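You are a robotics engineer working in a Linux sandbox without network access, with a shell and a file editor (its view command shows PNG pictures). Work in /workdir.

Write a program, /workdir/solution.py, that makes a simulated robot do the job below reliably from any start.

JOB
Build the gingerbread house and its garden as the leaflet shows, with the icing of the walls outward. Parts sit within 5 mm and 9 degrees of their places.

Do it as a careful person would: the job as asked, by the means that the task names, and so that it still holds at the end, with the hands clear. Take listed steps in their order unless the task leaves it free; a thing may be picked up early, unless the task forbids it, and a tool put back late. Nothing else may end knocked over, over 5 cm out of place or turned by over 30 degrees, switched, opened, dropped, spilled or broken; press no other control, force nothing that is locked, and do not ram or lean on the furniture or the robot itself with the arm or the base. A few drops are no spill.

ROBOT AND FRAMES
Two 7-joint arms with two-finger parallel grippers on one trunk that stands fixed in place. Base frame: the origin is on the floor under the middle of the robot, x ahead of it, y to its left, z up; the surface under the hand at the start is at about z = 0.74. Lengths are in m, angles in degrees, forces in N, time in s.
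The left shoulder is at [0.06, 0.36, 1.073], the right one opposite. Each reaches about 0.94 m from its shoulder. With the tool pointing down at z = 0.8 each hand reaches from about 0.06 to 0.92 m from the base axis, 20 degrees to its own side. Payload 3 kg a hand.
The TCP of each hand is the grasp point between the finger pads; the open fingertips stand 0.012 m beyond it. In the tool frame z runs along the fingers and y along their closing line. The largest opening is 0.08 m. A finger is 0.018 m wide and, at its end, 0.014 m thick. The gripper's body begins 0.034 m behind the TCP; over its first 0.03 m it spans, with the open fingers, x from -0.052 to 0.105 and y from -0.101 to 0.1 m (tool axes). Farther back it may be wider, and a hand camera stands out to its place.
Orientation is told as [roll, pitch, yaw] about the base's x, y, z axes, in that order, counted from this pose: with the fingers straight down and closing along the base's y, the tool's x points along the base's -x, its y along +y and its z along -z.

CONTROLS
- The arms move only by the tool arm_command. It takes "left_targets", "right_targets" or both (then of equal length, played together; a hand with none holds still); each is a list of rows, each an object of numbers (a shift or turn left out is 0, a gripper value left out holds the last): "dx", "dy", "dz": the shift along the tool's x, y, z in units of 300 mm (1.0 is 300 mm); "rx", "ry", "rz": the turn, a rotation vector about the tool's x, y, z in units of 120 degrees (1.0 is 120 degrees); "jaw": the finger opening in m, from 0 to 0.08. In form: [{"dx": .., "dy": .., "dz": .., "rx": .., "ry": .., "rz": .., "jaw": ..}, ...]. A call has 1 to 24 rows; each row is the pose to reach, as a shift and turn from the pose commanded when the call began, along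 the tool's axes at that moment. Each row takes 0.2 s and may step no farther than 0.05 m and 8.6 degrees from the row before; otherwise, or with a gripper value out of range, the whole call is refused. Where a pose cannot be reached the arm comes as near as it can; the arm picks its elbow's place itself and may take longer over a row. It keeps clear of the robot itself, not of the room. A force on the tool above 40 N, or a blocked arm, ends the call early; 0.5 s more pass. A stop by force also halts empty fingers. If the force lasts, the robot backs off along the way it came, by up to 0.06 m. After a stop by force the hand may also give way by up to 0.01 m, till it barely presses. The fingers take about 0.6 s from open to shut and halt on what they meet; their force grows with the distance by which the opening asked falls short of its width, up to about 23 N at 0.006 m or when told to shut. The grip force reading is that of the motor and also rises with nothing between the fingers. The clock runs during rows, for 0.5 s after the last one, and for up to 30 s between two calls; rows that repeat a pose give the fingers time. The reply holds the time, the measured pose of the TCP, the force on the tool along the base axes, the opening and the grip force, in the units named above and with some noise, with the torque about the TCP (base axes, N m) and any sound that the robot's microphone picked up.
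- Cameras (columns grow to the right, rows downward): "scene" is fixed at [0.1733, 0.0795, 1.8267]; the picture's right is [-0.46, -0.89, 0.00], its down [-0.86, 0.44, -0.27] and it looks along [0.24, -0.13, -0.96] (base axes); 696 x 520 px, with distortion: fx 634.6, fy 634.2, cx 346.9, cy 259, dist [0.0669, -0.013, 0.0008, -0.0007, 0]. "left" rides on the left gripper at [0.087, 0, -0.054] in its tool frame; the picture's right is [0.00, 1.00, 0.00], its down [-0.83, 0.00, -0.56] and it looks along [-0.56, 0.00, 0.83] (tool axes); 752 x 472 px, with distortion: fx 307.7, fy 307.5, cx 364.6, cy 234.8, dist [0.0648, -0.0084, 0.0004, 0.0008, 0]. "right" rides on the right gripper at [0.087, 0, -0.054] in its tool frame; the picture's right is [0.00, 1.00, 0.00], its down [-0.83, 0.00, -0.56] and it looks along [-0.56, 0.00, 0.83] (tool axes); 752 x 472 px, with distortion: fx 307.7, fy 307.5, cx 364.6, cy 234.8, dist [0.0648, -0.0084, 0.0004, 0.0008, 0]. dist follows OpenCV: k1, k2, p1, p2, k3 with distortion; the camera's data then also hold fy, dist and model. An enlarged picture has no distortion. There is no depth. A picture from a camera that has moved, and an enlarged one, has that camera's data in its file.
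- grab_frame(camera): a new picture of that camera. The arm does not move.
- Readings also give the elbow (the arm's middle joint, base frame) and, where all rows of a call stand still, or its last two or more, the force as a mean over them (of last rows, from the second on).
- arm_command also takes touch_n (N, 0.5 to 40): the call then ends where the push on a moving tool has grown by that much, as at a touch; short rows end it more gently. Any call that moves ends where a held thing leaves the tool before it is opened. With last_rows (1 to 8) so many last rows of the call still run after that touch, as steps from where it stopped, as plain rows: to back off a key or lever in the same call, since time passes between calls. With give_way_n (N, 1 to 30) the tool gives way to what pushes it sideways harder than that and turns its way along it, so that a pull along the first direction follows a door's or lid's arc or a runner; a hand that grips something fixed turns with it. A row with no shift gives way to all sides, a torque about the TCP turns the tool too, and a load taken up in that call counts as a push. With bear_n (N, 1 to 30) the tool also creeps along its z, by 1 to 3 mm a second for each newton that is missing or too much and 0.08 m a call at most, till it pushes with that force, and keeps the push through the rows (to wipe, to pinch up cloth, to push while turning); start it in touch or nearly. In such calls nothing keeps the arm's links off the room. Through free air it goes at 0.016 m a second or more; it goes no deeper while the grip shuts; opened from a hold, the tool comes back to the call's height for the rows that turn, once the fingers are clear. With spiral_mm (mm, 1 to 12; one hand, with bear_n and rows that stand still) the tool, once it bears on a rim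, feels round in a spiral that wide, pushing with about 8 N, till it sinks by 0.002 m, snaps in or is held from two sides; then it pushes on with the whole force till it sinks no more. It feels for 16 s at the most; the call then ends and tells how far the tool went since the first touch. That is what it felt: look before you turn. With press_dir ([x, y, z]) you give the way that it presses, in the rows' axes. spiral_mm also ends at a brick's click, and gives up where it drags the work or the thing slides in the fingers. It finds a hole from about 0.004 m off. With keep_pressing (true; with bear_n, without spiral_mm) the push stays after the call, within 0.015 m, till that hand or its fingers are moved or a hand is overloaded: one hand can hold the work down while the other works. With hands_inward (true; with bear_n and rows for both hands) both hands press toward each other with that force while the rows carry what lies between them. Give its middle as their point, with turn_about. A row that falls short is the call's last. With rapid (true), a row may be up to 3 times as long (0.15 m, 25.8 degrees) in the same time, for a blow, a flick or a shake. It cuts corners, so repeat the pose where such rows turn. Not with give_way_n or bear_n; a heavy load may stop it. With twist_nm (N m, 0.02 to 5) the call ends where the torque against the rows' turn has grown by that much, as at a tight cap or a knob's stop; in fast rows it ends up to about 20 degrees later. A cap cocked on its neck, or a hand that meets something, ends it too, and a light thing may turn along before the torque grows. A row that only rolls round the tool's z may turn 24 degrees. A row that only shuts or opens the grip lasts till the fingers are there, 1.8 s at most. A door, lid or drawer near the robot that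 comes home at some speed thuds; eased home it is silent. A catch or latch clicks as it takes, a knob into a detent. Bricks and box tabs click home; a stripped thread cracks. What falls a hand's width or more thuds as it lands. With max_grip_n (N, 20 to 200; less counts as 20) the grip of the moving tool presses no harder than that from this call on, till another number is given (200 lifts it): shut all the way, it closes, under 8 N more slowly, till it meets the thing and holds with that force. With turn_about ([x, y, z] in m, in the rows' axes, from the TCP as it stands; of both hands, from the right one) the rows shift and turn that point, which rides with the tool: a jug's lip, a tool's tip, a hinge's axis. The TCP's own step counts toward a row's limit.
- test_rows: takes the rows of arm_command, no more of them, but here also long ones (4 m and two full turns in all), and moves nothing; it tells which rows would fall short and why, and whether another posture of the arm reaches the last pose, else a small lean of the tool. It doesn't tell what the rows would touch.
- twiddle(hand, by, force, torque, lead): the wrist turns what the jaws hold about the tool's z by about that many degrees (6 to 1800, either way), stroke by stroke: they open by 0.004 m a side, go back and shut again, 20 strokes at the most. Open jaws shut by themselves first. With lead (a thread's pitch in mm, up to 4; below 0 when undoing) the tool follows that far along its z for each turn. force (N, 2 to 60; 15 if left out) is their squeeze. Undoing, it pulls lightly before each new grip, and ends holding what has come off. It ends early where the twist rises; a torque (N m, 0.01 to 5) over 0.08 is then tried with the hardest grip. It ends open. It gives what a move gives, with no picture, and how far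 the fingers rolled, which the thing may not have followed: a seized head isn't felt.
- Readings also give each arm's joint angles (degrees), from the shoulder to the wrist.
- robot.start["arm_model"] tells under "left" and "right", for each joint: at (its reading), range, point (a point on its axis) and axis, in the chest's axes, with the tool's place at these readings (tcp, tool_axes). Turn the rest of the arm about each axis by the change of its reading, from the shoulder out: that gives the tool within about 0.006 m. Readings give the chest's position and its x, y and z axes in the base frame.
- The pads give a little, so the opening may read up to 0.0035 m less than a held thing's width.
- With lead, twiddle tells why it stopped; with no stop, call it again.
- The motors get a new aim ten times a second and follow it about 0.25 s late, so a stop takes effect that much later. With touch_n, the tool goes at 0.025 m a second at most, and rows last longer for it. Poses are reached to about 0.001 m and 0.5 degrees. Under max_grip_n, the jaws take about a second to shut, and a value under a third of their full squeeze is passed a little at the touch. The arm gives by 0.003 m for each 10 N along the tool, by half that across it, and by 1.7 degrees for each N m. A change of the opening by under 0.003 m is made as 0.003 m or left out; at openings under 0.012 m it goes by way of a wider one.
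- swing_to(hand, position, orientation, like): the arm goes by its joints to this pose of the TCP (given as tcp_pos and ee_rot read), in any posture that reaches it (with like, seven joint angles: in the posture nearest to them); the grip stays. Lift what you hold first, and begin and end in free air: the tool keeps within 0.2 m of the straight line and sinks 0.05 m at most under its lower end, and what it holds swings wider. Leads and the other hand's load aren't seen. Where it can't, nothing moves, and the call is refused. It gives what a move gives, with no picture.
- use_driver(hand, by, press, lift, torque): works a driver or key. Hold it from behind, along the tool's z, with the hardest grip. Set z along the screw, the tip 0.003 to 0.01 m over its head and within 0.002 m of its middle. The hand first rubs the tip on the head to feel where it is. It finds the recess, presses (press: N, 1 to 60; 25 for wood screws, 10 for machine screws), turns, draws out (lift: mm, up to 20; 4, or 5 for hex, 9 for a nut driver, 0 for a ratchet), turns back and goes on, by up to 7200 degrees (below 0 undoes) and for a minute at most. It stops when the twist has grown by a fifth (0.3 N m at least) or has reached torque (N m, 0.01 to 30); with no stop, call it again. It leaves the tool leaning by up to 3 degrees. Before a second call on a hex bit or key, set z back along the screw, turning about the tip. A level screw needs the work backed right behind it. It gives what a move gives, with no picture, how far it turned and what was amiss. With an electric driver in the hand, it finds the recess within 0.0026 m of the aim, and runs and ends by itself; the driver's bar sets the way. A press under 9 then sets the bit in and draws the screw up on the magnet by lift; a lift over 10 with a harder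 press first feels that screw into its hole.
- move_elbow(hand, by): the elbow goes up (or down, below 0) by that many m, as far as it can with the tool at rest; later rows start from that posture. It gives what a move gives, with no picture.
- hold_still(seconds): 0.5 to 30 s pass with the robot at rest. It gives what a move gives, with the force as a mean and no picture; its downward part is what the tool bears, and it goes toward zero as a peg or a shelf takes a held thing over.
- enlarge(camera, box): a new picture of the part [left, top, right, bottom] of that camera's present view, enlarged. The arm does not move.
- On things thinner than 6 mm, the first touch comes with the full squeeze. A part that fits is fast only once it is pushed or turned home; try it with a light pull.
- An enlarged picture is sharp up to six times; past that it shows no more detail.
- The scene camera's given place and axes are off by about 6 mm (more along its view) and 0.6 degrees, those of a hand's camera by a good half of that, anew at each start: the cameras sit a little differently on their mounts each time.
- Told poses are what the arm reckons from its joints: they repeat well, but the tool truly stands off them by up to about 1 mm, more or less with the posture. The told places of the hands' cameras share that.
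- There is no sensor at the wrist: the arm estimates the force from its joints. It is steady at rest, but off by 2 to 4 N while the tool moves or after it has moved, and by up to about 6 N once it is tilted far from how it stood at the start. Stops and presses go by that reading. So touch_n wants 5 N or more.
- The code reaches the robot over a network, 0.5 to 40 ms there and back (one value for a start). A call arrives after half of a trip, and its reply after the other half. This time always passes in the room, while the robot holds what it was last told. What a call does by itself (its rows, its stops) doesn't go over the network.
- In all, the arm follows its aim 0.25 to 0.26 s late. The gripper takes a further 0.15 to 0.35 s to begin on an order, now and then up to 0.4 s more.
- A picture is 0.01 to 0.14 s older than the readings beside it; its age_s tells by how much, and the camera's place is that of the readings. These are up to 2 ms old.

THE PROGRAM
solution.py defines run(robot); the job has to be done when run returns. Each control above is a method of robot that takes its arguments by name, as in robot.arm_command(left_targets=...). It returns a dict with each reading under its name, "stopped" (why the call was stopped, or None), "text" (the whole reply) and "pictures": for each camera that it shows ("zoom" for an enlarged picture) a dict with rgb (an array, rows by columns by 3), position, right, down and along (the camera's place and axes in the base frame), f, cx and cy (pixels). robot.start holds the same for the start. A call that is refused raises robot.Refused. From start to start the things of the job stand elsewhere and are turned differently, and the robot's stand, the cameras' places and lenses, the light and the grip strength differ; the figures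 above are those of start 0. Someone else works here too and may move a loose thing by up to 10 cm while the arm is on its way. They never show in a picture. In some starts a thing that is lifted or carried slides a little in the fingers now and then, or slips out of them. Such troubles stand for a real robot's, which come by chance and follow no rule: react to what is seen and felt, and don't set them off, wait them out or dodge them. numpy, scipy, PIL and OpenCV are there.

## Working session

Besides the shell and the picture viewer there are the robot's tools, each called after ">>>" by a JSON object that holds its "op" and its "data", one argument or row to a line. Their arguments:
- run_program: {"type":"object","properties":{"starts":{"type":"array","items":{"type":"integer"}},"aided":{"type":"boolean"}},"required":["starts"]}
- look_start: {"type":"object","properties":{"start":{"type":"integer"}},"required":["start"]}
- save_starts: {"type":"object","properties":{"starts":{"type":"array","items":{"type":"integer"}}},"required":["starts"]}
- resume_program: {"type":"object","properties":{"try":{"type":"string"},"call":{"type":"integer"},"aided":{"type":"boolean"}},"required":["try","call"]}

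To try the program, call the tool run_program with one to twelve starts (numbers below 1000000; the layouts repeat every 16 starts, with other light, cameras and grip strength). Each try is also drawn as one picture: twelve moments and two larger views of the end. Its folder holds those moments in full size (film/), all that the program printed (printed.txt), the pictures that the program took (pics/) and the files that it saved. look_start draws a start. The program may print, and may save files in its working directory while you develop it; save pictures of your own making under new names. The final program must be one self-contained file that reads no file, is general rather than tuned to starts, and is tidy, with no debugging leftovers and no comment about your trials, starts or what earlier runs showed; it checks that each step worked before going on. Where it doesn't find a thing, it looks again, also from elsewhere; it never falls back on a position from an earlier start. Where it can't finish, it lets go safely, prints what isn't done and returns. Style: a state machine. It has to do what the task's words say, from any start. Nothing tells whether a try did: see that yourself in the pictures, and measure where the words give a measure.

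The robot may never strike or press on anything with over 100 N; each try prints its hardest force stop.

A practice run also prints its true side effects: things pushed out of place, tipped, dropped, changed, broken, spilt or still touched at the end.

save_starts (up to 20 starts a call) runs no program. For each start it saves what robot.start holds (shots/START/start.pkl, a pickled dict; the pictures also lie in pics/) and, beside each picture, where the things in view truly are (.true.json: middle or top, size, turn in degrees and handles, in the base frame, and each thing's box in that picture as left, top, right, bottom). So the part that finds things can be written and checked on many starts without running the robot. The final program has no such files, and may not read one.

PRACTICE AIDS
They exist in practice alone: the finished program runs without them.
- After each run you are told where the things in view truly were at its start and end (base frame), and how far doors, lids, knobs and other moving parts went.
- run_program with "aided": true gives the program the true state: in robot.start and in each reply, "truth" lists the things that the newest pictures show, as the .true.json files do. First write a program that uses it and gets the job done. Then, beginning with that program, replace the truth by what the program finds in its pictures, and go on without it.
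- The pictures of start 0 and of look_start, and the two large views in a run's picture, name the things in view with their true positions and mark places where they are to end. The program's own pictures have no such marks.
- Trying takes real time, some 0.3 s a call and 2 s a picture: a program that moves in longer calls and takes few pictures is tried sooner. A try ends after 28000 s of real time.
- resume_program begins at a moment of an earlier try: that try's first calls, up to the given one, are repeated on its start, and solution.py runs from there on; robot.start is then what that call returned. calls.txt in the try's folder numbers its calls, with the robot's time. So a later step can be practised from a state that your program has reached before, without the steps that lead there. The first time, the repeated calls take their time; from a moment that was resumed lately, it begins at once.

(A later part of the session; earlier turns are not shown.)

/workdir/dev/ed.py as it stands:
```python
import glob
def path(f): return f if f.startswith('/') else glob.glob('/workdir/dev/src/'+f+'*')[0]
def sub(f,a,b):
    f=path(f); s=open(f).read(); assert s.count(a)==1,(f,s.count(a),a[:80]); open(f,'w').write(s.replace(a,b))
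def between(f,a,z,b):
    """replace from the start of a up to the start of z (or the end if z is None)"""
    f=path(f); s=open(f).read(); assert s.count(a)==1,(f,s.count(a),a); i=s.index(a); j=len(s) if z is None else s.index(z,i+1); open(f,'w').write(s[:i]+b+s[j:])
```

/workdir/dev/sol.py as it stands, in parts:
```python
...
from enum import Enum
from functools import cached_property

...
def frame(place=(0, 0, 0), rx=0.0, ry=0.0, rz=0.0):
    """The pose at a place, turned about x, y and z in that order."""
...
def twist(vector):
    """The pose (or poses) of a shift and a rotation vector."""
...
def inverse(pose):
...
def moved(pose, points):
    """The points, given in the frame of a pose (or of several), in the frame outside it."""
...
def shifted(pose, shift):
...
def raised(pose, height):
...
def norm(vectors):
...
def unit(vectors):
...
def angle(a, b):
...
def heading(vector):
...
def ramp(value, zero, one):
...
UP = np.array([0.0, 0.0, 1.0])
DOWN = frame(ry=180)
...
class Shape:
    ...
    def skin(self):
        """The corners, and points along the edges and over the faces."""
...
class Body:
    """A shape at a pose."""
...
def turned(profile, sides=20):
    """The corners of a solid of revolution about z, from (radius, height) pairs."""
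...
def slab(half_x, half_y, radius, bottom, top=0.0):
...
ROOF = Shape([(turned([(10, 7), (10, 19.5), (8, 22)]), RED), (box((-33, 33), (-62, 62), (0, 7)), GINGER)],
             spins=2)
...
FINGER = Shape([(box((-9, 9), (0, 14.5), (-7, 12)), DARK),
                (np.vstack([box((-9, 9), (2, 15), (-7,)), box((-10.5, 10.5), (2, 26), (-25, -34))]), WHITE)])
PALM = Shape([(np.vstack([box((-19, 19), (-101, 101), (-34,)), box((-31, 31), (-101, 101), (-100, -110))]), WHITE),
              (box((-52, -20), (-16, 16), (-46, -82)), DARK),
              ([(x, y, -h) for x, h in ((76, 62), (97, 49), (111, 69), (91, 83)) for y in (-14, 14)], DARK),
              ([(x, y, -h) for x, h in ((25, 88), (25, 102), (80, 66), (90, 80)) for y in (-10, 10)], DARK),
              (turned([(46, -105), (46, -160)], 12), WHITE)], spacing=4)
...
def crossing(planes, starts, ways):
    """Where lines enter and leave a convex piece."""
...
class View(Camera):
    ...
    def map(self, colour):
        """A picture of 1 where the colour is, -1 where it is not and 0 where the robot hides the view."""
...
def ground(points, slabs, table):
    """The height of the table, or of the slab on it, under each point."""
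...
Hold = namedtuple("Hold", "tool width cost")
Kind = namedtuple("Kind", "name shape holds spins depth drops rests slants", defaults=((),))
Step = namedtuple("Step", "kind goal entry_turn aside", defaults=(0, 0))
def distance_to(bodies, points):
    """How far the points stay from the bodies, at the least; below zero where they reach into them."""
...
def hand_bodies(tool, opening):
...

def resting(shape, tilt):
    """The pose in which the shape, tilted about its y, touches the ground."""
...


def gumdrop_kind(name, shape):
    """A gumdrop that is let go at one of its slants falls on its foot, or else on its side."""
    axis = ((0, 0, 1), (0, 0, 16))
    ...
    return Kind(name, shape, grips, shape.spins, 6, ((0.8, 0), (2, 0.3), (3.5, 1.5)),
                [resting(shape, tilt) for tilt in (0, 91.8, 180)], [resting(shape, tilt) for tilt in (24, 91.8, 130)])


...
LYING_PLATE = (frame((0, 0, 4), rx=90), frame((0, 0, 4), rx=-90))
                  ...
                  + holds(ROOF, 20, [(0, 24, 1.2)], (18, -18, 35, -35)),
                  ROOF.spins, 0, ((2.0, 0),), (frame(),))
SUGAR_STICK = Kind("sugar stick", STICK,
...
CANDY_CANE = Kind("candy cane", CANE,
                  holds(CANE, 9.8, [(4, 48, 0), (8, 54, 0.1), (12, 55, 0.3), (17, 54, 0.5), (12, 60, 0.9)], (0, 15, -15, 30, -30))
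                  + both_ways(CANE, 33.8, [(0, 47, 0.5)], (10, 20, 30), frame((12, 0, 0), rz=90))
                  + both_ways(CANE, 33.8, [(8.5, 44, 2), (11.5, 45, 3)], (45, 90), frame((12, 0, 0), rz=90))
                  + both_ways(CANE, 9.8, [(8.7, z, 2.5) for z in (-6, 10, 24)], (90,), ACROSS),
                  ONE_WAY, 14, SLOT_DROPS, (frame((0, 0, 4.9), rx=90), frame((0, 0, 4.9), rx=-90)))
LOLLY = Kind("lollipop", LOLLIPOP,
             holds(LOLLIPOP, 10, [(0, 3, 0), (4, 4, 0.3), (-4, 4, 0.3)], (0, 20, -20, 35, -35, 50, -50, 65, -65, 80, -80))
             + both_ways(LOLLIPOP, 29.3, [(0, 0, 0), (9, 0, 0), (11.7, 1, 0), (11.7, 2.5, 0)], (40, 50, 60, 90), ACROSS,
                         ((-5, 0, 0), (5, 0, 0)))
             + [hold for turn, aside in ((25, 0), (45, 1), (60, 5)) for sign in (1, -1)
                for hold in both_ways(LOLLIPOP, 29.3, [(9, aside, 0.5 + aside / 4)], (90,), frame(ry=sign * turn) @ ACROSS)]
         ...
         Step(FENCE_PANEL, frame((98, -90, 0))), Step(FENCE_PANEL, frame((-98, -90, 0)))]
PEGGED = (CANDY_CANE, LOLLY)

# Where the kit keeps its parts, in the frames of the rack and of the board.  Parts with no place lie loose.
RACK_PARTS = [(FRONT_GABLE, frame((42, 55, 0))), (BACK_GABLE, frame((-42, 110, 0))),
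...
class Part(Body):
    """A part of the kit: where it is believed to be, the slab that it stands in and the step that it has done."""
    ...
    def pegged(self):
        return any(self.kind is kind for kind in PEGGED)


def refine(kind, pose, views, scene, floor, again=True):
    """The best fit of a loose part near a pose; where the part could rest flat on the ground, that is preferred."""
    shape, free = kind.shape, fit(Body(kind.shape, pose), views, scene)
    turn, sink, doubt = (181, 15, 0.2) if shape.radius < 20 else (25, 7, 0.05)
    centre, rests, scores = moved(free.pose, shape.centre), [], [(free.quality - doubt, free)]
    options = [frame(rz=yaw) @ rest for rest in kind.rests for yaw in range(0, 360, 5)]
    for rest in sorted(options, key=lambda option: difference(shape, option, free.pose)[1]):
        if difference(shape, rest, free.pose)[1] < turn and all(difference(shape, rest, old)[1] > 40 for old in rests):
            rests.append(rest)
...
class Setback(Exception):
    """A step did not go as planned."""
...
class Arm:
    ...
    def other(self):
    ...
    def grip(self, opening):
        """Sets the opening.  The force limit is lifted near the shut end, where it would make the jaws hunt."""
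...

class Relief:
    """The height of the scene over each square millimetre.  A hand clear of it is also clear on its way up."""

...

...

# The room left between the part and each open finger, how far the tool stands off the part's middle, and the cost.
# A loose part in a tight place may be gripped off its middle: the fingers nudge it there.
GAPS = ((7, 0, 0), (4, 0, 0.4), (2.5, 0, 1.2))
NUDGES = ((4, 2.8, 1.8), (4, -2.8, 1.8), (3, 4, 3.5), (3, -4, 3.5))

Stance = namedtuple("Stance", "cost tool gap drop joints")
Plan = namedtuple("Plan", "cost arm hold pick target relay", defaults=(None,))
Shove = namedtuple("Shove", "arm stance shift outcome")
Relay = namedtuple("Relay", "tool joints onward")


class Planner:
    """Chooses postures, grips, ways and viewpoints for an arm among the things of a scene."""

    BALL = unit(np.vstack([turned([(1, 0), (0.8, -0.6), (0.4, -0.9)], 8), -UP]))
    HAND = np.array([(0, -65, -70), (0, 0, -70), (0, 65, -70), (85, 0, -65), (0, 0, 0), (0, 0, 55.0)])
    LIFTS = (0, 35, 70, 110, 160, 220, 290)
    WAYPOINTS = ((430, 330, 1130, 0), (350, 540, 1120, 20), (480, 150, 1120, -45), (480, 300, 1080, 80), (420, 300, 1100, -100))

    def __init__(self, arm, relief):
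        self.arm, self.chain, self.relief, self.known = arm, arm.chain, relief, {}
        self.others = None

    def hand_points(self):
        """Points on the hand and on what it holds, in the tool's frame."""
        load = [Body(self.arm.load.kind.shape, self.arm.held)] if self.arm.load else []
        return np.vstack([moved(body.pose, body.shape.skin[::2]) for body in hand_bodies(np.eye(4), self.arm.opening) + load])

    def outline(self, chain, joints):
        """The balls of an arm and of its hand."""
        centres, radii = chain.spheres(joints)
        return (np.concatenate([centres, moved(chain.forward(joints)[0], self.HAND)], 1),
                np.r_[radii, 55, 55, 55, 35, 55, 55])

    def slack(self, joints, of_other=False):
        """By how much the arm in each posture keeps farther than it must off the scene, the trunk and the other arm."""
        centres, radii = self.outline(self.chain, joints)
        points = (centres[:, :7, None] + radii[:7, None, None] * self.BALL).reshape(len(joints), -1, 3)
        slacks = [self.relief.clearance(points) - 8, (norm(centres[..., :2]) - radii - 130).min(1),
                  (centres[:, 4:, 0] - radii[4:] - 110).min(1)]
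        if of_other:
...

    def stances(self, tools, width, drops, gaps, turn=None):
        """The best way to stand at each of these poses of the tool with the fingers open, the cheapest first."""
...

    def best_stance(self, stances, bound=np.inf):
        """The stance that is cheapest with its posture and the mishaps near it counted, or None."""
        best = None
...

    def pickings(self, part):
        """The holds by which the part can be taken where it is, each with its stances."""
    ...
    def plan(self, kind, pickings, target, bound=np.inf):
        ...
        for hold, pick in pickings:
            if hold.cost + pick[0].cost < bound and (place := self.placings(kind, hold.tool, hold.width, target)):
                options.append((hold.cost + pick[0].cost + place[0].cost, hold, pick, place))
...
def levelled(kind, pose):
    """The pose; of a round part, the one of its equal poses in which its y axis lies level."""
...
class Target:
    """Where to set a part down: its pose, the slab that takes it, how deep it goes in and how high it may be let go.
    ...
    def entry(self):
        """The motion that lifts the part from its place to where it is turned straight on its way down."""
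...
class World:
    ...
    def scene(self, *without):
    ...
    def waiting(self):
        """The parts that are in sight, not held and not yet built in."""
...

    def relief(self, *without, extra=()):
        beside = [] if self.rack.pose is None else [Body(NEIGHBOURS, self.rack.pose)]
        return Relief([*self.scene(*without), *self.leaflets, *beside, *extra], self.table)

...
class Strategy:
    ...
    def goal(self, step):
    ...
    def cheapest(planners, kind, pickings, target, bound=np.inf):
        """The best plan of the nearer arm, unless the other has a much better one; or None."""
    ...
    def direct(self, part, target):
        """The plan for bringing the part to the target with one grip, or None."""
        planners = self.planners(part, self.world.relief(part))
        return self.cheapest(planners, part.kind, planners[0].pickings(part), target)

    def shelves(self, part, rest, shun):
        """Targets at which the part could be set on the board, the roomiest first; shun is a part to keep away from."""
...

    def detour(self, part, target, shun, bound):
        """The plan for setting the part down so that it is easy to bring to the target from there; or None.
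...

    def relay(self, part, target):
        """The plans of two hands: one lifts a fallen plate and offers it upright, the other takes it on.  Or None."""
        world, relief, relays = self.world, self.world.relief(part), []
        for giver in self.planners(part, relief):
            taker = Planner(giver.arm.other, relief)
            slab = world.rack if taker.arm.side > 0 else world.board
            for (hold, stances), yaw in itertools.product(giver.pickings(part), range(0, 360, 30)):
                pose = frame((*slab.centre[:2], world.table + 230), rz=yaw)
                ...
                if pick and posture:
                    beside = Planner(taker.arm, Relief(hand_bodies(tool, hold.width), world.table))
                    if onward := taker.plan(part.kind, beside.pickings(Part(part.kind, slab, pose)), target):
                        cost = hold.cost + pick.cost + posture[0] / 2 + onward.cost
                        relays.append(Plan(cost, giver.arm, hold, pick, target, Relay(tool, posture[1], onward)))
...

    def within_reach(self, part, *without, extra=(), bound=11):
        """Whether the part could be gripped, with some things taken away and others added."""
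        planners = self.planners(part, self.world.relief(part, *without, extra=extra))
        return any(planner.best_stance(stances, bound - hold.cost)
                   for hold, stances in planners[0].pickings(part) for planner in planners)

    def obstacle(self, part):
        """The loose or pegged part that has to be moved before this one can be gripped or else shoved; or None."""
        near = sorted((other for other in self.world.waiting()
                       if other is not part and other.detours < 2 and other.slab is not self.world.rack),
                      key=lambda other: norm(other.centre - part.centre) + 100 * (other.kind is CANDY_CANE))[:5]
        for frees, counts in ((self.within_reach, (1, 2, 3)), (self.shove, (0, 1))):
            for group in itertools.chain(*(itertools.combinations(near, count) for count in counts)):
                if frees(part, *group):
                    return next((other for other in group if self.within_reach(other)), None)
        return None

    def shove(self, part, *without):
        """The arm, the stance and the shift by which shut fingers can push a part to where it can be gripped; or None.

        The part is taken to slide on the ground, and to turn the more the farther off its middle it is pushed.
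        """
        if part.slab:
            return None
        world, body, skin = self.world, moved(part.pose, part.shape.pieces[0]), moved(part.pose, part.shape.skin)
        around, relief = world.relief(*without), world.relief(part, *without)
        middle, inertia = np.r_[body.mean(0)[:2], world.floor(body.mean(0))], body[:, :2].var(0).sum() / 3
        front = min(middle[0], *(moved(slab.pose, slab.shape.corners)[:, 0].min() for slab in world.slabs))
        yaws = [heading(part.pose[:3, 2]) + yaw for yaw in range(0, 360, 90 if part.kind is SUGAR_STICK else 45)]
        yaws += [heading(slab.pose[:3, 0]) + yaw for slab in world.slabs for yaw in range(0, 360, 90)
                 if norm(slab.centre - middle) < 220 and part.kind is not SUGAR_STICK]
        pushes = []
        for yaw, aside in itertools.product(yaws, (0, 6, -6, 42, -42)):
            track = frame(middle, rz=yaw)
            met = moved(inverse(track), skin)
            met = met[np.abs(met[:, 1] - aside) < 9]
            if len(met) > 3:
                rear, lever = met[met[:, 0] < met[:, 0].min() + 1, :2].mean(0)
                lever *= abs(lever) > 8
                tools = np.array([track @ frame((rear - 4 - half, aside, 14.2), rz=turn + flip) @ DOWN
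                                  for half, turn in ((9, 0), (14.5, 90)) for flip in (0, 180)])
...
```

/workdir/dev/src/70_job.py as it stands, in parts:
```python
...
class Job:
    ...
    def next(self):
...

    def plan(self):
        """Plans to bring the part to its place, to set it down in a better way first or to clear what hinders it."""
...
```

View /workdir/runs/041_start92/film.png

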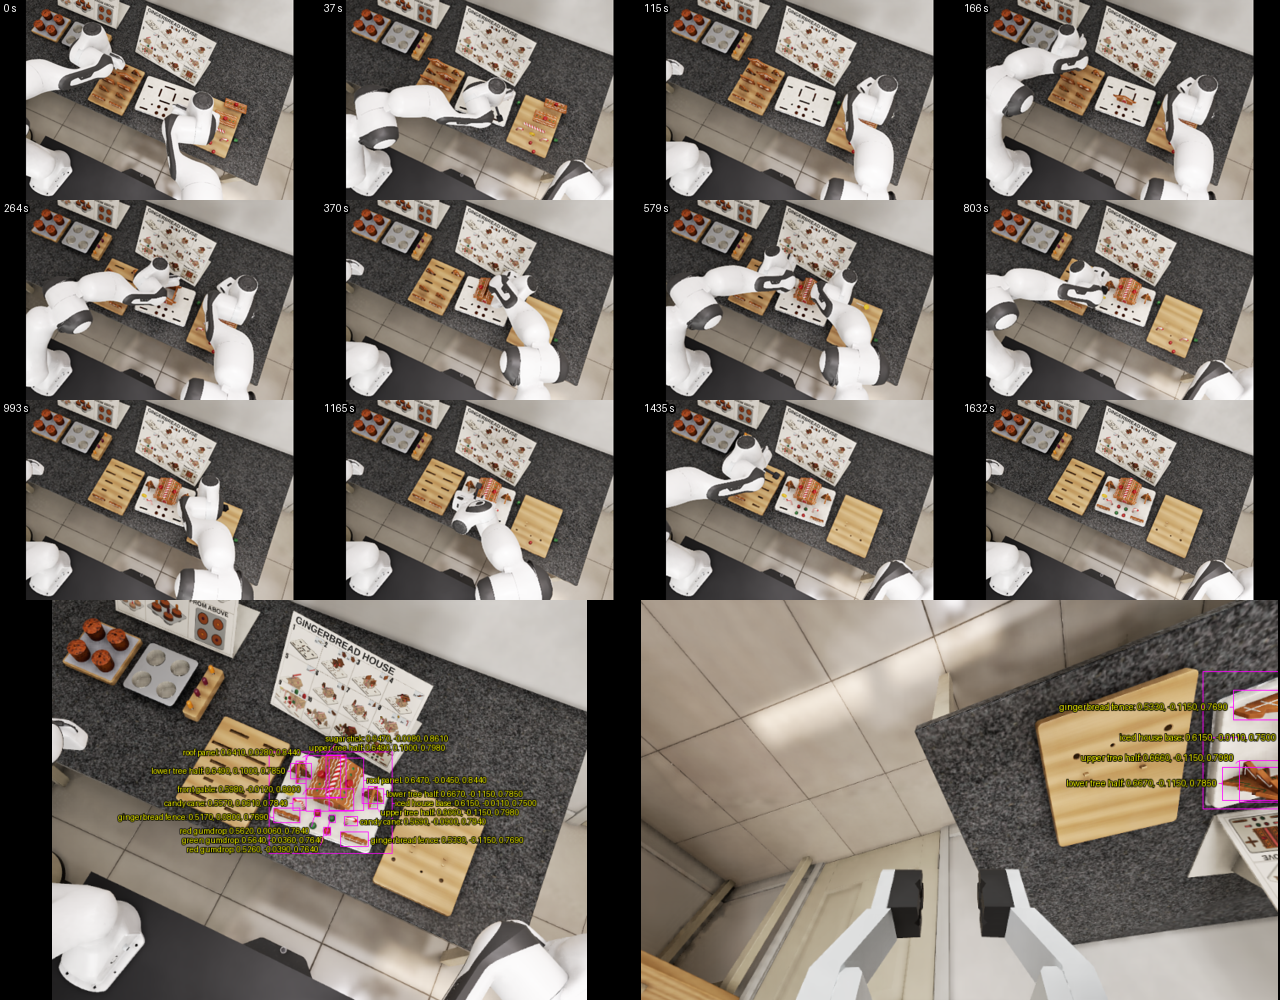

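```bash
cd /workdir/dev; awk '/^18 SEARCH/{f=1} f' ../runs/041_start92/log.txt | cut -c1-130 | sed -n 1,16p; python show.py 041_start92 f576
```

```text
18 SEARCH call 826 clock 1419
   #573 follow RACK v[829, 832, 835] q=1.00/0.99 s483 d=[-0.5 -0.3 -0.3  0.   0.   0. ]
   #574 fit_part FENCE v[829, 832, 835] q=0.85/0.85 s276 d=[ 0.3  0.4  0.1  0.5 -0.1  0.3]
   #575 fit_part FENCE v[829, 832, 835] q=0.00/0.00 s0 d=[-0.1  0.6 -0.  -0.   0.   0.2]
   #576 fit_part FENCE v[829, 832, 835] q=0.00/0.00 s0 d=[ 0.2  0.3  0.   0.1  0.1 -0.2]
   #577 fit_part FENCE v[829, 832, 835] q=0.09/0.36 s35 d=[ 0.2  0.1 -0.1 -7.6 -0.2 -1. ]
   #578 fit_part FENCE v[829, 832, 835] q=0.00/0.00 s0 d=[-0.1  0.6 -0.  -0.   0.   0.2]
   #579 fit_part FENCE v[829, 832, 835] q=0.00/0.00 s0 d=[ 0.2  0.3  0.   0.1  0.1 -0.2]
   #580 fit_part FENCE v[829, 832, 835] q=0.09/0.36 s35 d=[ 0.2  0.1 -0.1 -7.6 -0.2 -1. ]
   cpu 4.0
18 CHOOSE call 835 clock 1430
18 PLAN call 835 clock 1430
   fence left cost 3.0 w 8 hold [ 0.  0. 22.  0. 30.  0.] gap 7 tool [467.6 333.1 779.6   2.3  30.1 -89.3]
18 PICK call 835 clock 1430
   #581 approach FENCE v[840] q=0.98/0.98 s144 d=[ 0.2 -0.8  0.  -0.5 -0.   0.1]
   opening 7.6 squeeze 9 width 8
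```

View /workdir/pics/a.png

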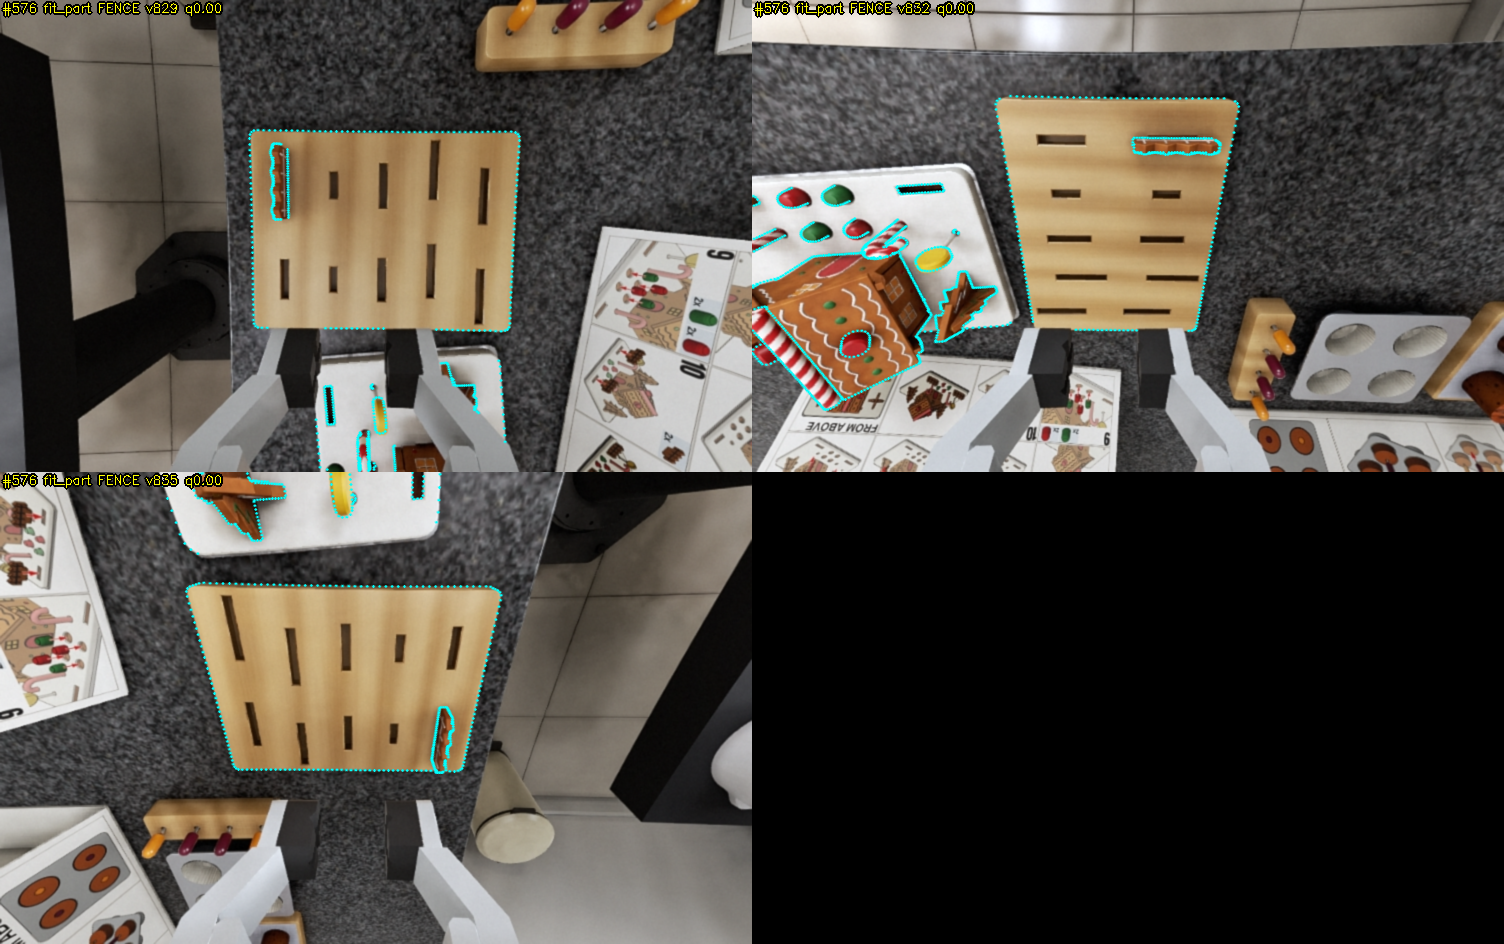

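```bash
cd /workdir/dev; cat > e1.py <<'E'
from ed import *
sub('10','from functools import cached_property','from functools import cache, cached_property')
# ---- parts
sub('40','"name shape holds spins depth drops rests slants", defaults=((),))','"name shape holds spins depth drops rests layings", defaults=(None,))')
between('40','def resting(shape, tilt):','def gumdrop_kind','''@cache
def chance_holds(shape):
    """Holds between opposite faces, drawn at random, for a part that lies so that none of its own holds will do."""
    random, count, found = np.random.default_rng(0), 24000 // len(shape.spins), []
    faces = np.vstack([hull.points[hull.simplices] for hull in shape.hulls])
    areas = norm(np.cross(faces[:, 1] - faces[:, 0], faces[:, 2] - faces[:, 0]))
    index = random.choice(len(faces), count, p=areas / areas.sum())
    points = np.einsum("sc,sck->sk", random.dirichlet((1, 1, 1), count), faces[index])
    normals = np.vstack([hull.equations[:, :3] for hull in shape.hulls])[index]
    enter, leave = np.swapaxes([crossing(planes, points, normals) for planes in shape.planes], 0, 1)
    near, far = np.where(enter < leave, enter, 0).min(0), np.where(enter < leave, leave, 0).max(0)
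    for middle, closing, width in zip(points + normals * (near + far)[:, None] / 2, normals, far - near):
        tool, across = np.eye(4), unit(np.cross(closing, random.normal(size=3)))
        tool[:3, :3], on_pad = np.c_[across, closing, np.cross(across, closing)], random.uniform((-6, 0, -2), (6, 0, 9.5))
        tool[:3, 3] = middle - tool[:3, :3] @ on_pad
        x, y, z = moved(inverse(tool), shape.skin).T
        if 3 < width < 72 and z.min() > -29 and not (np.abs(y[(np.abs(x) < 10) & (z < 15)]) > width / 2 + 1.2).any():
            lever = norm(np.cross(shape.core.mean(0) - middle, closing))
            found.append(Hold(tool, width, 1 + lever / 20 + 2 * ramp(on_pad[2], 6.5, 9.5) + ramp(abs(on_pad[0]), 3, 6)))
    return found


def resting(shape, pose):
    """The pose, raised or lowered so that the shape touches the ground."""
    return raised(pose, -moved(pose, shape.corners)[:, 2].min())


''')
sub('40','"""A gumdrop that is let go at one of its slants falls on its foot, or else on its side."""','"""A gumdrop that is laid down aslant falls on its foot, or else on its side."""')
sub('40','''                [resting(shape, tilt) for tilt in (0, 91.8, 180)], [resting(shape, tilt) for tilt in (24, 91.8, 130)])''',
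'''                *([resting(shape, frame(ry=tilt)) for tilt in tilts] for tilts in ((0, 91.8, 180), (0, 24, 91.8, 130))))''')
sub('40','''ROOF.spins, 0, ((2.0, 0),), (frame(),))''','''ROOF.spins, 0, ((2.0, 0),), (frame(),), [resting(ROOF, frame(rx=tilt)) for tilt in (0, 25, 50, 70)])''')
sub('40','''        return any(self.kind is kind for kind in PEGGED)
''','''        return any(self.kind is kind for kind in PEGGED)

    def layings(self):
        """The poses in which the part may be laid down: those of its kind, then ones from which it falls to rest."""
        yield from self.kind.layings or self.kind.rests
        up = self.pose[2, :3]
        rest = max((rest[2, :3] for rest in self.kind.rests), key=lambda rest: rest @ up)
        for share in (0.65, 0.35, 0):
            turn = Rotation.align_vectors([UP], [up + share * (rest - up)])[0]
            yield resting(self.kind.shape, twist(np.r_[0, 0, 0, turn.as_rotvec(degrees=True)]))
''')
# ---- plan
between('60','class Relief:','class Planner:','''# The room left between the part and each open finger, how far the tool stands off the part's middle, and the cost.
# A loose part in a tight place may be gripped off its middle: the fingers nudge it there.
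GAPS = ((7, 0, 0), (4, 0, 0.4), (2.5, 0, 1.2))
NUDGES = ((4, 2.8, 1.8), (4, -2.8, 1.8), (3, 4, 3.5), (3, -4, 3.5))

Stance = namedtuple("Stance", "cost tool way gap drop joints", defaults=(0, 0, None))
Plan = namedtuple("Plan", "cost arm hold pick target relay", defaults=(None,))
Drag = namedtuple("Drag", "arm stance shift")
Relay = namedtuple("Relay", "tool joints onward")


class Relief:
    """The height of the scene over each square millimetre.  A hand clear of it is also clear on its way up.

    That way is given as the shift for each millimetre of height; it may lean, to lead out from under the eaves.
    """

    CORNER, SIZE = np.array([100, -850]), (1700, 950)
    MARGINS = (0.6, 1, 2, 3, 5, 8, 24)
    FINGERS = np.vstack([moved(body.pose, FINGER.skin) for body in hand_bodies(np.eye(4), 0)[1:]])
    SIDES = np.repeat([0.5, -0.5], len(FINGER.skin))

    def __init__(self, bodies, table, way=UP):
        self.table, self.way, self.known = table, way, {}
        height = np.full(self.SIZE, table, np.float32)
        for body in bodies:
            for corners, planes in zip(body.shape.pieces, body.shape.planes):
                cells = self.cells(moved(body.pose, corners))
                (x0, y0), (x1, y1) = cells.min(0), cells.max(0) + 1
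                x, y = np.meshgrid(np.arange(x0, x1) + self.CORNER[0], np.arange(y0, y1) + self.CORNER[1])
                starts = moved(inverse(body.pose), np.stack([x, y, 0 * x + table], -1))
                enter, leave = crossing(planes, starts, way @ body.pose[:3, :3])
                height[y0:y1, x0:x1] = np.maximum(height[y0:y1, x0:x1], np.where(enter < leave, table + leave, 0))
        self.levels, grown = [], 0
        for margin in self.MARGINS:
            for _ in range(grown, int(margin)):
                grown += 1
                height = cv2.dilate(height, cv2.getStructuringElement(cv2.MORPH_RECT if grown % 2 == 0 else cv2.MORPH_CROSS, (3, 3)))
            self.levels.append(height.ravel())

    def cells(self, points):
        feet = points[..., :2] - (points[..., 2:] - self.table) * self.way[:2] if self.way[:2].any() else points[..., :2]
        return np.clip(feet - self.CORNER + 0.5, 0, np.subtract(self.SIZE[::-1], 1)).astype(int)

    def height(self, points):
        return self.levels[0][self.cells(points) @ (1, self.SIZE[1])]

    def clearance(self, points, most=8):
        """For each set of points, the margin by which it stands clear; below zero where it does not."""
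        cells = self.cells(points)
        cells = cells[..., 1] * self.SIZE[1] + cells[..., 0]
        return np.max([np.minimum((points[..., 2] - level[cells]).min(-1), margin)
                       for margin, level in zip(self.MARGINS, self.levels) if margin <= most], 0)

    def hand_clearance(self, tools, openings):
        """The same for a hand at each of some poses; its body needs more room than its fingers."""
        spans = np.reshape(openings, (-1, 1, 1)) * tools[:, None, :3, 1]
        room = np.minimum(self.clearance(moved(tools, self.FINGERS[::6]) + spans * self.SIDES[::6, None], 0.6),
                          self.clearance(moved(tools, PALM.corners), 0.6))
        free = np.flatnonzero(room > 0)
        for some in np.split(free, range(100, free.size, 100)) if free.size else ():
            room[some] = np.minimum(self.clearance(moved(tools[some], self.FINGERS) + spans[some] * self.SIDES[:, None]),
                                    self.clearance(moved(tools[some], PALM.skin)) * 1.25 - 2)
        return room

    def stances(self, tools, widths, drops, gaps, turn=None):
        """The best way to stand at each of these poses with the fingers open, after its number; the cheapest first."""
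        widths, least, best = np.broadcast_to(widths, len(tools)), np.zeros(len(tools)), {}
        index = np.flatnonzero((tools[:, 2, 2] < -0.35) & (np.abs(tools[:, 2, 1]) < 0.62))
        least[index[self.clearance(moved(raised(tools[index], drops[-1][0]), PALM.skin[::9]), 0.6) > 0]] = np.inf
        for (drop, drop_cost), (gap, aside, gap_cost) in itertools.product(drops, gaps):
            index = np.flatnonzero(least > drop_cost + gap_cost)
            if not index.size:
                continue
            poses, openings = tools[index] @ frame((0, aside, 0)), widths[index] + 2 * gap
            room = self.hand_clearance(raised(poses, drop), openings)
            askew = (np.abs(poses[:, :3, 1] @ self.way) > 0.08) & (room > 0)
            if askew.any():
                room[askew] = np.minimum(room[askew], self.hand_clearance(
                    backed_off(raised(poses[askew], drop), self.way), openings[askew]))
            if turn is not None:
                room = np.minimum(room, self.hand_clearance(turn @ poses, widths[index]))
            for k, pose, cost in zip(index, poses, tightness(room) + drop_cost + gap_cost):
                if cost < least[k]:
                    least[k] = cost
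                    best[k] = Stance(cost + (angle(pose[:3, 2], -UP) / 50) ** 2 + norm(self.way - UP), pose, self.way, gap, drop)
        return sorted(best.items(), key=lambda entry: entry[1].cost)

    def pickings(self, part, grips):
        """Those of the holds by which the part can be taken where it is, each with its stances."""
        poses, found = levelled(part.kind, part.pose) @ part.kind.spins, {}
        tools = (poses @ np.reshape([hold.tool for hold in grips], (-1, 1, 4, 4))).reshape(-1, 4, 4)
        widths = np.repeat([hold.width for hold in grips], len(poses))
        for k, stance in self.stances(tools, widths, ((0, 0),), GAPS if part.slab else GAPS + NUDGES):
            found.setdefault(k // len(poses), []).append(stance)
        return [(grips[k], stances) for k, stances in found.items()]

    def placings(self, kind, grip, width, target):
        """The stances for setting down a part that is held with the tool at grip in its frame."""
        key = grip.tobytes(), target
        if key not in self.known:
            tools, turn = levelled(kind, target.pose) @ kind.spins @ grip, target.entry if target.turn else None
            self.known[key] = [stance for _, stance in self.stances(tools, width, target.drops, GAPS, turn)]
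        return self.known[key]

    def crowding(self, points, floor):
        """How closely things stand round the points; the farther off they are, the taller they have to be to count."""
        ring = turned([(radius, 0) for radius in (10, 20, 35, 60, 90)], 12)
        return ramp(self.height(points[:, None] + ring) - floor - norm(ring) / 2, -8, 8).mean()


def tightness(room):
    """The cost of passing things at this distance."""
    return np.where(room >= 0.9, 6 / np.maximum(room, 0.9) - 0.75, np.inf)


def backed_off(tool, way):
    """The tool drawn back from a grip, as nearly along the way up as the open fingers allow."""
    closing = tool[..., :3, 1]
    return shifted(tool, 18 * unit(way - closing * (closing @ way)[..., None]))


def pressings(part):
    """Poses of the tool, drawn at random, with the shut fingers just over a level spot of the part; and their costs."""
    random, own = np.random.default_rng(0), Relief([part], 0)
    yaws, tilts, rolls = random.uniform((0, 0, 0), (360, 60, 360), (3000, 3)).T
    turns = Rotation.from_euler("ZYZ", np.c_[yaws, tilts, rolls], degrees=True).as_rotvec(degrees=True)
    tools = twist(np.c_[random.choice(part.marks, len(turns)), turns]) @ DOWN @ frame((0, 0, -12))
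    fingers = moved(tools, Relief.FINGERS)
    gaps = np.array([fingers[..., 2] - own.height(fingers + miss) for miss in [0 * UP, *turned([(2.5, 0)], 4)]])
    levers = norm((fingers[np.arange(len(tools)), gaps[0].argmin(1)] - part.marks.mean(0))[:, :2])
    tools = shifted(tools, np.outer(-gaps[0].min(1), UP))
    costs = levers / 12 + 1.5 * np.ptp(gaps.min(2), axis=0) + (tilts / 45) ** 2
    good = (costs < 7) & (own.clearance(moved(tools, PALM.skin[::9]), 3) >= 3)
    return tools[good], costs[good]


''')
between('60','    def stances(self, tools, width, drops, gaps, turn=None):','    def best_stance','')
between('60','    def pickings(self, part):','    def plan(self','')
sub('60','(place := self.placings(kind','(place := self.relief.placings(kind')
# ---- world
sub('65','''    def relief(self, *without, extra=()):''','''    def relief(self, *without, extra=(), way=UP):''')
sub('65','*beside, *extra], self.table)','*beside, *extra], self.table, way)')
sub('65','''        planners = self.planners(part, self.world.relief(part))
        return self.cheapest(planners, part.kind, planners[0].pickings(part), target)
''','''        relief = self.world.relief(part)
        return self.cheapest(self.planners(part, relief), part.kind, relief.pickings(part, part.kind.holds), target)

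    def ways(self, part):
        """The ways by which a hand may come down to a part: straight and, near the house, leaning away from it."""
        outward = (part.centre - moved(self.world.base.pose, HOUSE))[:2]
        return [UP] + [UP + 0.8 * frame(rz=heading(outward) + yaw)[:3, 0] for yaw in (0, 40, -40) if norm(outward) < 120]

    def pickings(self, part):
        """The part's own holds by which it can be taken; and then a choice of all holds, by all ways."""
        yield self.world.relief(part).pickings(part, part.kind.holds)
        grips, sorts = part.kind.holds + chance_holds(part.kind.shape), {}
        found = [picking for way in self.ways(part) for picking in self.world.relief(part, way=way).pickings(part, grips)]
        for hold, stances in sorted(found, key=lambda picking: picking[0].cost + picking[1][0].cost):
            sorts.setdefault(tuple(np.round(hold.tool[:3] * (2, 2, 2, 0.04)).ravel()), (hold, stances))
        yield list(sorts.values())[:60]

    def route(self, part, target, shun):
        """The plan for the part's next move toward the target or, with a part to shun, only out of the way; or None."""
        planners = self.planners(part, self.world.relief(part))
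        for pickings in filter(None, self.pickings(part)):
            plan = None if shun else self.cheapest(planners, part.kind, pickings, target)
            if not plan and not shun and part.kind.rests is LYING_PLATE:
                plan = self.relay(planners, part, pickings, target)
            if part.detours < 7 and (not plan or (plan.cost > 9 and not plan.relay)):
                plan = self.detour(planners, part, pickings, target, shun, plan.cost + 1 if plan else np.inf) or plan
            if plan:
                return plan
        return None
''')
between('65','    def detour(self','    def relay(self','''    def refuge(self, arm, width, origin):
        """Where the held part can be put down again: in the hole that it came from, or else on the board."""
        part, planner = arm.load, self.world.planner(arm)
        stages = itertools.chain([origin] if origin else [], *(self.shelves(part, rest, None) for rest in part.layings()))
        for stage in stages:
            if planner.best_stance(planner.relief.placings(part.kind, inverse(arm.held), width, stage)):
                return stage
        raise Setback("there is no place to put the part down")

    def detour(self, planners, part, pickings, target, shun, bound):
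        """The plan for setting the part down so that it is easy to bring to the target from there; or None.

        It is set on the board or, if it is pegged and due, stood in its own hole at another turn.
        Where no stage leads on at once, it may still be worth bringing the part out into the open.
        """
        kind, relief, best = part.kind, planners[0].relief, None
        usable = [hold for hold in kind.holds if relief.placings(kind, hold.tool, hold.width, target)]
        dead_end = 30 if shun or not part.slab else np.inf
        for rank, rest in enumerate(part.layings() if usable or shun else ()):
            steady = rank < len(kind.layings or kind.rests)
            if (best and bound < 30) or (not steady and (best or bound < dead_end)):
                break
            stages = list(self.shelves(part, rest, shun))
            if part.pegged and not (shun or part.slab or rank):
                stages += [Target(target.pose @ frame(rz=yaw), target.slab, target.depth, target.drops)
                           for yaw in range(45, 360 // len(kind.spins), 45)]
            for stage in stages:
                plan = self.cheapest(planners, kind, pickings, stage, bound)
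                if not plan or (best and bound < 30 and best.cost < plan.cost + 0.5 and not stage.slab
                                and norm(best.target.pose[:3, 3] - stage.pose[:3, 3]) > 50):
                    continue
                onward = relief.pickings(Part(kind, stage.slab, stage.pose), usable * steady)
                onward = self.cheapest(planners, kind, onward, target, bound - plan.cost)
                total = plan.cost + (onward.cost if onward else dead_end + 4 * rank)
                if total < bound:
                    bound, best = total, plan
        return best

''')
sub('65','def relay(self, part, target):','def relay(self, planners, part, pickings, target):')
sub('65','''        world, relief, relays = self.world, self.world.relief(part), []
        for giver in self.planners(part, relief):
            taker = Planner(giver.arm.other, relief)
''','''        world, relays = self.world, []
        for giver, taker in (planners, planners[::-1]):
''')
sub('65','itertools.product(giver.pickings(part), range','itertools.product(pickings, range')
sub('65','''                    beside = Planner(taker.arm, Relief(hand_bodies(tool, hold.width), world.table))
                    if onward := taker.plan(part.kind, beside.pickings(Part(part.kind, slab, pose)), target):
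''','''                    beside = Relief(hand_bodies(tool, hold.width), world.table)
                    if onward := taker.plan(part.kind, beside.pickings(Part(part.kind, slab, pose), part.kind.holds), target):
''')
between('65','    def within_reach(self',None,'''    def within_reach(self, part, *without, extra=(), bound=11):
        """Whether the part could be gripped by one of its own holds, with some things taken away and others added."""
        relief = self.world.relief(part, *without, extra=extra)
        planners = self.planners(part, relief)
        return any(planner.best_stance(stances, bound - hold.cost)
                   for hold, stances in relief.pickings(part, part.kind.holds) for planner in planners)

    def obstacle(self, part):
        """The loose or pegged part that has to be moved before this one can be gripped or else dragged; or None."""
        near = sorted((other for other in self.world.waiting()
                       if other is not part and other.detours < 2 and other.slab is not self.world.rack),
                      key=lambda other: norm(other.centre - part.centre) + 100 * (other.kind is CANDY_CANE))[:5]
        for frees, counts in ((self.within_reach, (1, 2, 3)), (self.drag, (0, 1))):
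            for group in itertools.chain(*(itertools.combinations(near, count) for count in counts)):
                if frees(part, *group) and (not group or any(map(self.within_reach, group))):
                    return next(filter(self.within_reach, group), None)
        return None

    def slides(self, part, *without):
        """The shifts along the ground that would leave a part with more room round it, each after what it gains."""
        world, relief, marks = self.world, self.world.relief(part, *without), part.marks
        fixed = [body for body in world.scene(part, *without) if body in world.slabs or body.slab] + world.leaflets
        middle, sunk = marks.mean(0), min(distance_to(fixed, marks), 0.5) - 0.6
        floor = world.floor(middle)
        front = min(middle[0], *(moved(slab.pose, slab.shape.corners)[:, 0].min() for slab in world.slabs))
        yaws = [heading(slab.pose[:3, 0]) + yaw for slab in world.slabs for yaw in range(0, 360, 90)
                if norm(slab.centre - middle) < 220]
        for yaw in [*range(0, 360, 15), *yaws]:
            for distance in range(8, 150, 8):
                shift = distance * frame(rz=yaw)[:3, 0]
                if (middle[0] + shift[0] < front - 1 or distance_to(fixed, marks + shift) < sunk
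                        or world.floor(middle + shift + 8 * unit(shift)) < floor - 1):
                    break
                gain = relief.crowding(marks, floor) - relief.crowding(marks + shift, floor) - distance / 1500
                if gain > 0:
                    yield gain, shift

    def drag(self, part, *without):
        """The arm, the stance and the shift by which fingertips that press on a part can slide it free; or None."""
        if part.slab:
            return None
        slides = sorted(self.slides(part, *without), key=lambda slide: -slide[0])
        planners, (tools, costs) = self.planners(part, self.world.relief(part, *without)), pressings(part)
        best, bound = None, np.inf
        for way in self.ways(part):
            relief = self.world.relief(part, *without, way=way)
            start = np.minimum(relief.hand_clearance(tools, 0), relief.hand_clearance(raised(tools, 4), 0))
            index = np.argsort(costs + tightness(start))[:min(80, (start >= 0.9).sum())]
            room = cache(lambda *shift: relief.hand_clearance(shifted(tools[index], shift), 0))
            for gain, shift in slides if index.size else ():
                if -40 * gain < bound:
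                    path = np.outer(np.arange(8, norm(shift) + 1, 8), unit(shift)).round(3)
                    total = costs[index] + tightness(np.min([start[index], *(room(*step) for step in path)], 0)) - 40 * gain
                    stances = [Stance(total[k] + norm(way - UP), raised(tools[index[k]], 4), way) for k in np.argsort(total)]
                    for planner in planners:
                        if stance := planner.best_stance(stances, bound - 0.5):
                            best, bound = Drag(planner.arm, stance, shift), stance.cost
        return best

    def hindrance(self, step, needed):
        """A loose part to move before the step, as it lies on the base or would be hard to grip afterwards; or None."""
        world, built = self.world, Body(step.kind.shape, self.goal(step).pose)
        loose = [part for part in world.waiting() if not part.slab]
        for part in loose:
            if part is needed or part.detours > 1:
                continue
            if ground(part.centre, [world.base], 0.0):
                return part
            if (part.kind is step.kind or part.detours or norm(part.centre - built.centre) > 220
                    or self.within_reach(part, *loose, extra=[built], bound=7)):
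                continue
            if self.within_reach(part, *loose, bound=7) or (
                    not self.within_reach(part, *loose, extra=[built])
                    and (self.within_reach(part, *loose) or not self.within_reach(part, *world.waiting()))):
                return part
        return None
''')
sub('40','PEGGED = (CANDY_CANE, LOLLY)\n','PEGGED = (CANDY_CANE, LOLLY)\nHOUSE = (0, 30, 0)\n')
E
python e1.py && grep -n "backed_off\|shove\|SHOVE\|endangered\|seatings\|placings" src/70_job.py
```

```text
5:State = Enum("State", "SURVEY NEXT CHOOSE SEARCH STUDY PLAN SHOVE PICK HAND_OVER CARRY ALIGN MEASURE SEAT RELEASE "
25:        self.drift, self.seatings, self.measures, self.short = np.eye(4), 0, 0, 0.0
83:        self.part = self.strategy.endangered(self.step) or self.needed
139:        return State.SHOVE if self.part is part else State.STUDY
149:        above = raised(backed_off(stance.tool), 35)
159:    def shove(self):
161:        shove = self.strategy.shove(self.part)
162:        if not shove:
164:        arm, tool = shove.arm, self.approach(shove.arm, shove.stance, 0)
168:            arm.glide(shifted(tool, shove.shift), 4, touch=7)
169:            if norm((arm.tool - tool)[:3, 3]) > norm(shove.shift) / 2:
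170:                self.part.pose = shove.outcome
171:            arm.move(shifted(arm.tool, -3 * unit(shove.shift)), 3)
183:        arm.load, arm.held, self.seatings, self.drift = part, inverse(hold.tool), 0, np.eye(4)
191:        arm.move(backed_off(tool), 5, touch=10)
205:        self.seatings += 2
248:        self.stance = planner.best_stance(planner.placings(part.kind, inverse(arm.held), self.route.hold.width, target))
250:            self.seatings += 5
257:        self.seatings += 2
265:        self.seatings -= 2
338:        self.seatings += 1
339:        if self.seatings > 2:
340:            self.drift = shifted(self.drift, 1.4 * frame(rz=120 * self.seatings)[:3, 0])
352:        if target.depth and self.seatings < 4 and self.has_turned(self.looks_at_place(), 0.2):
361:        arm.move(backed_off(arm.tool), 5)
428:            if self.route.target is not self.origin and (self.seatings >= 5 or self.setbacks >= self.PATIENCE):
430:                self.route, self.seatings = self.route._replace(target=self.origin, relay=None), 0
```

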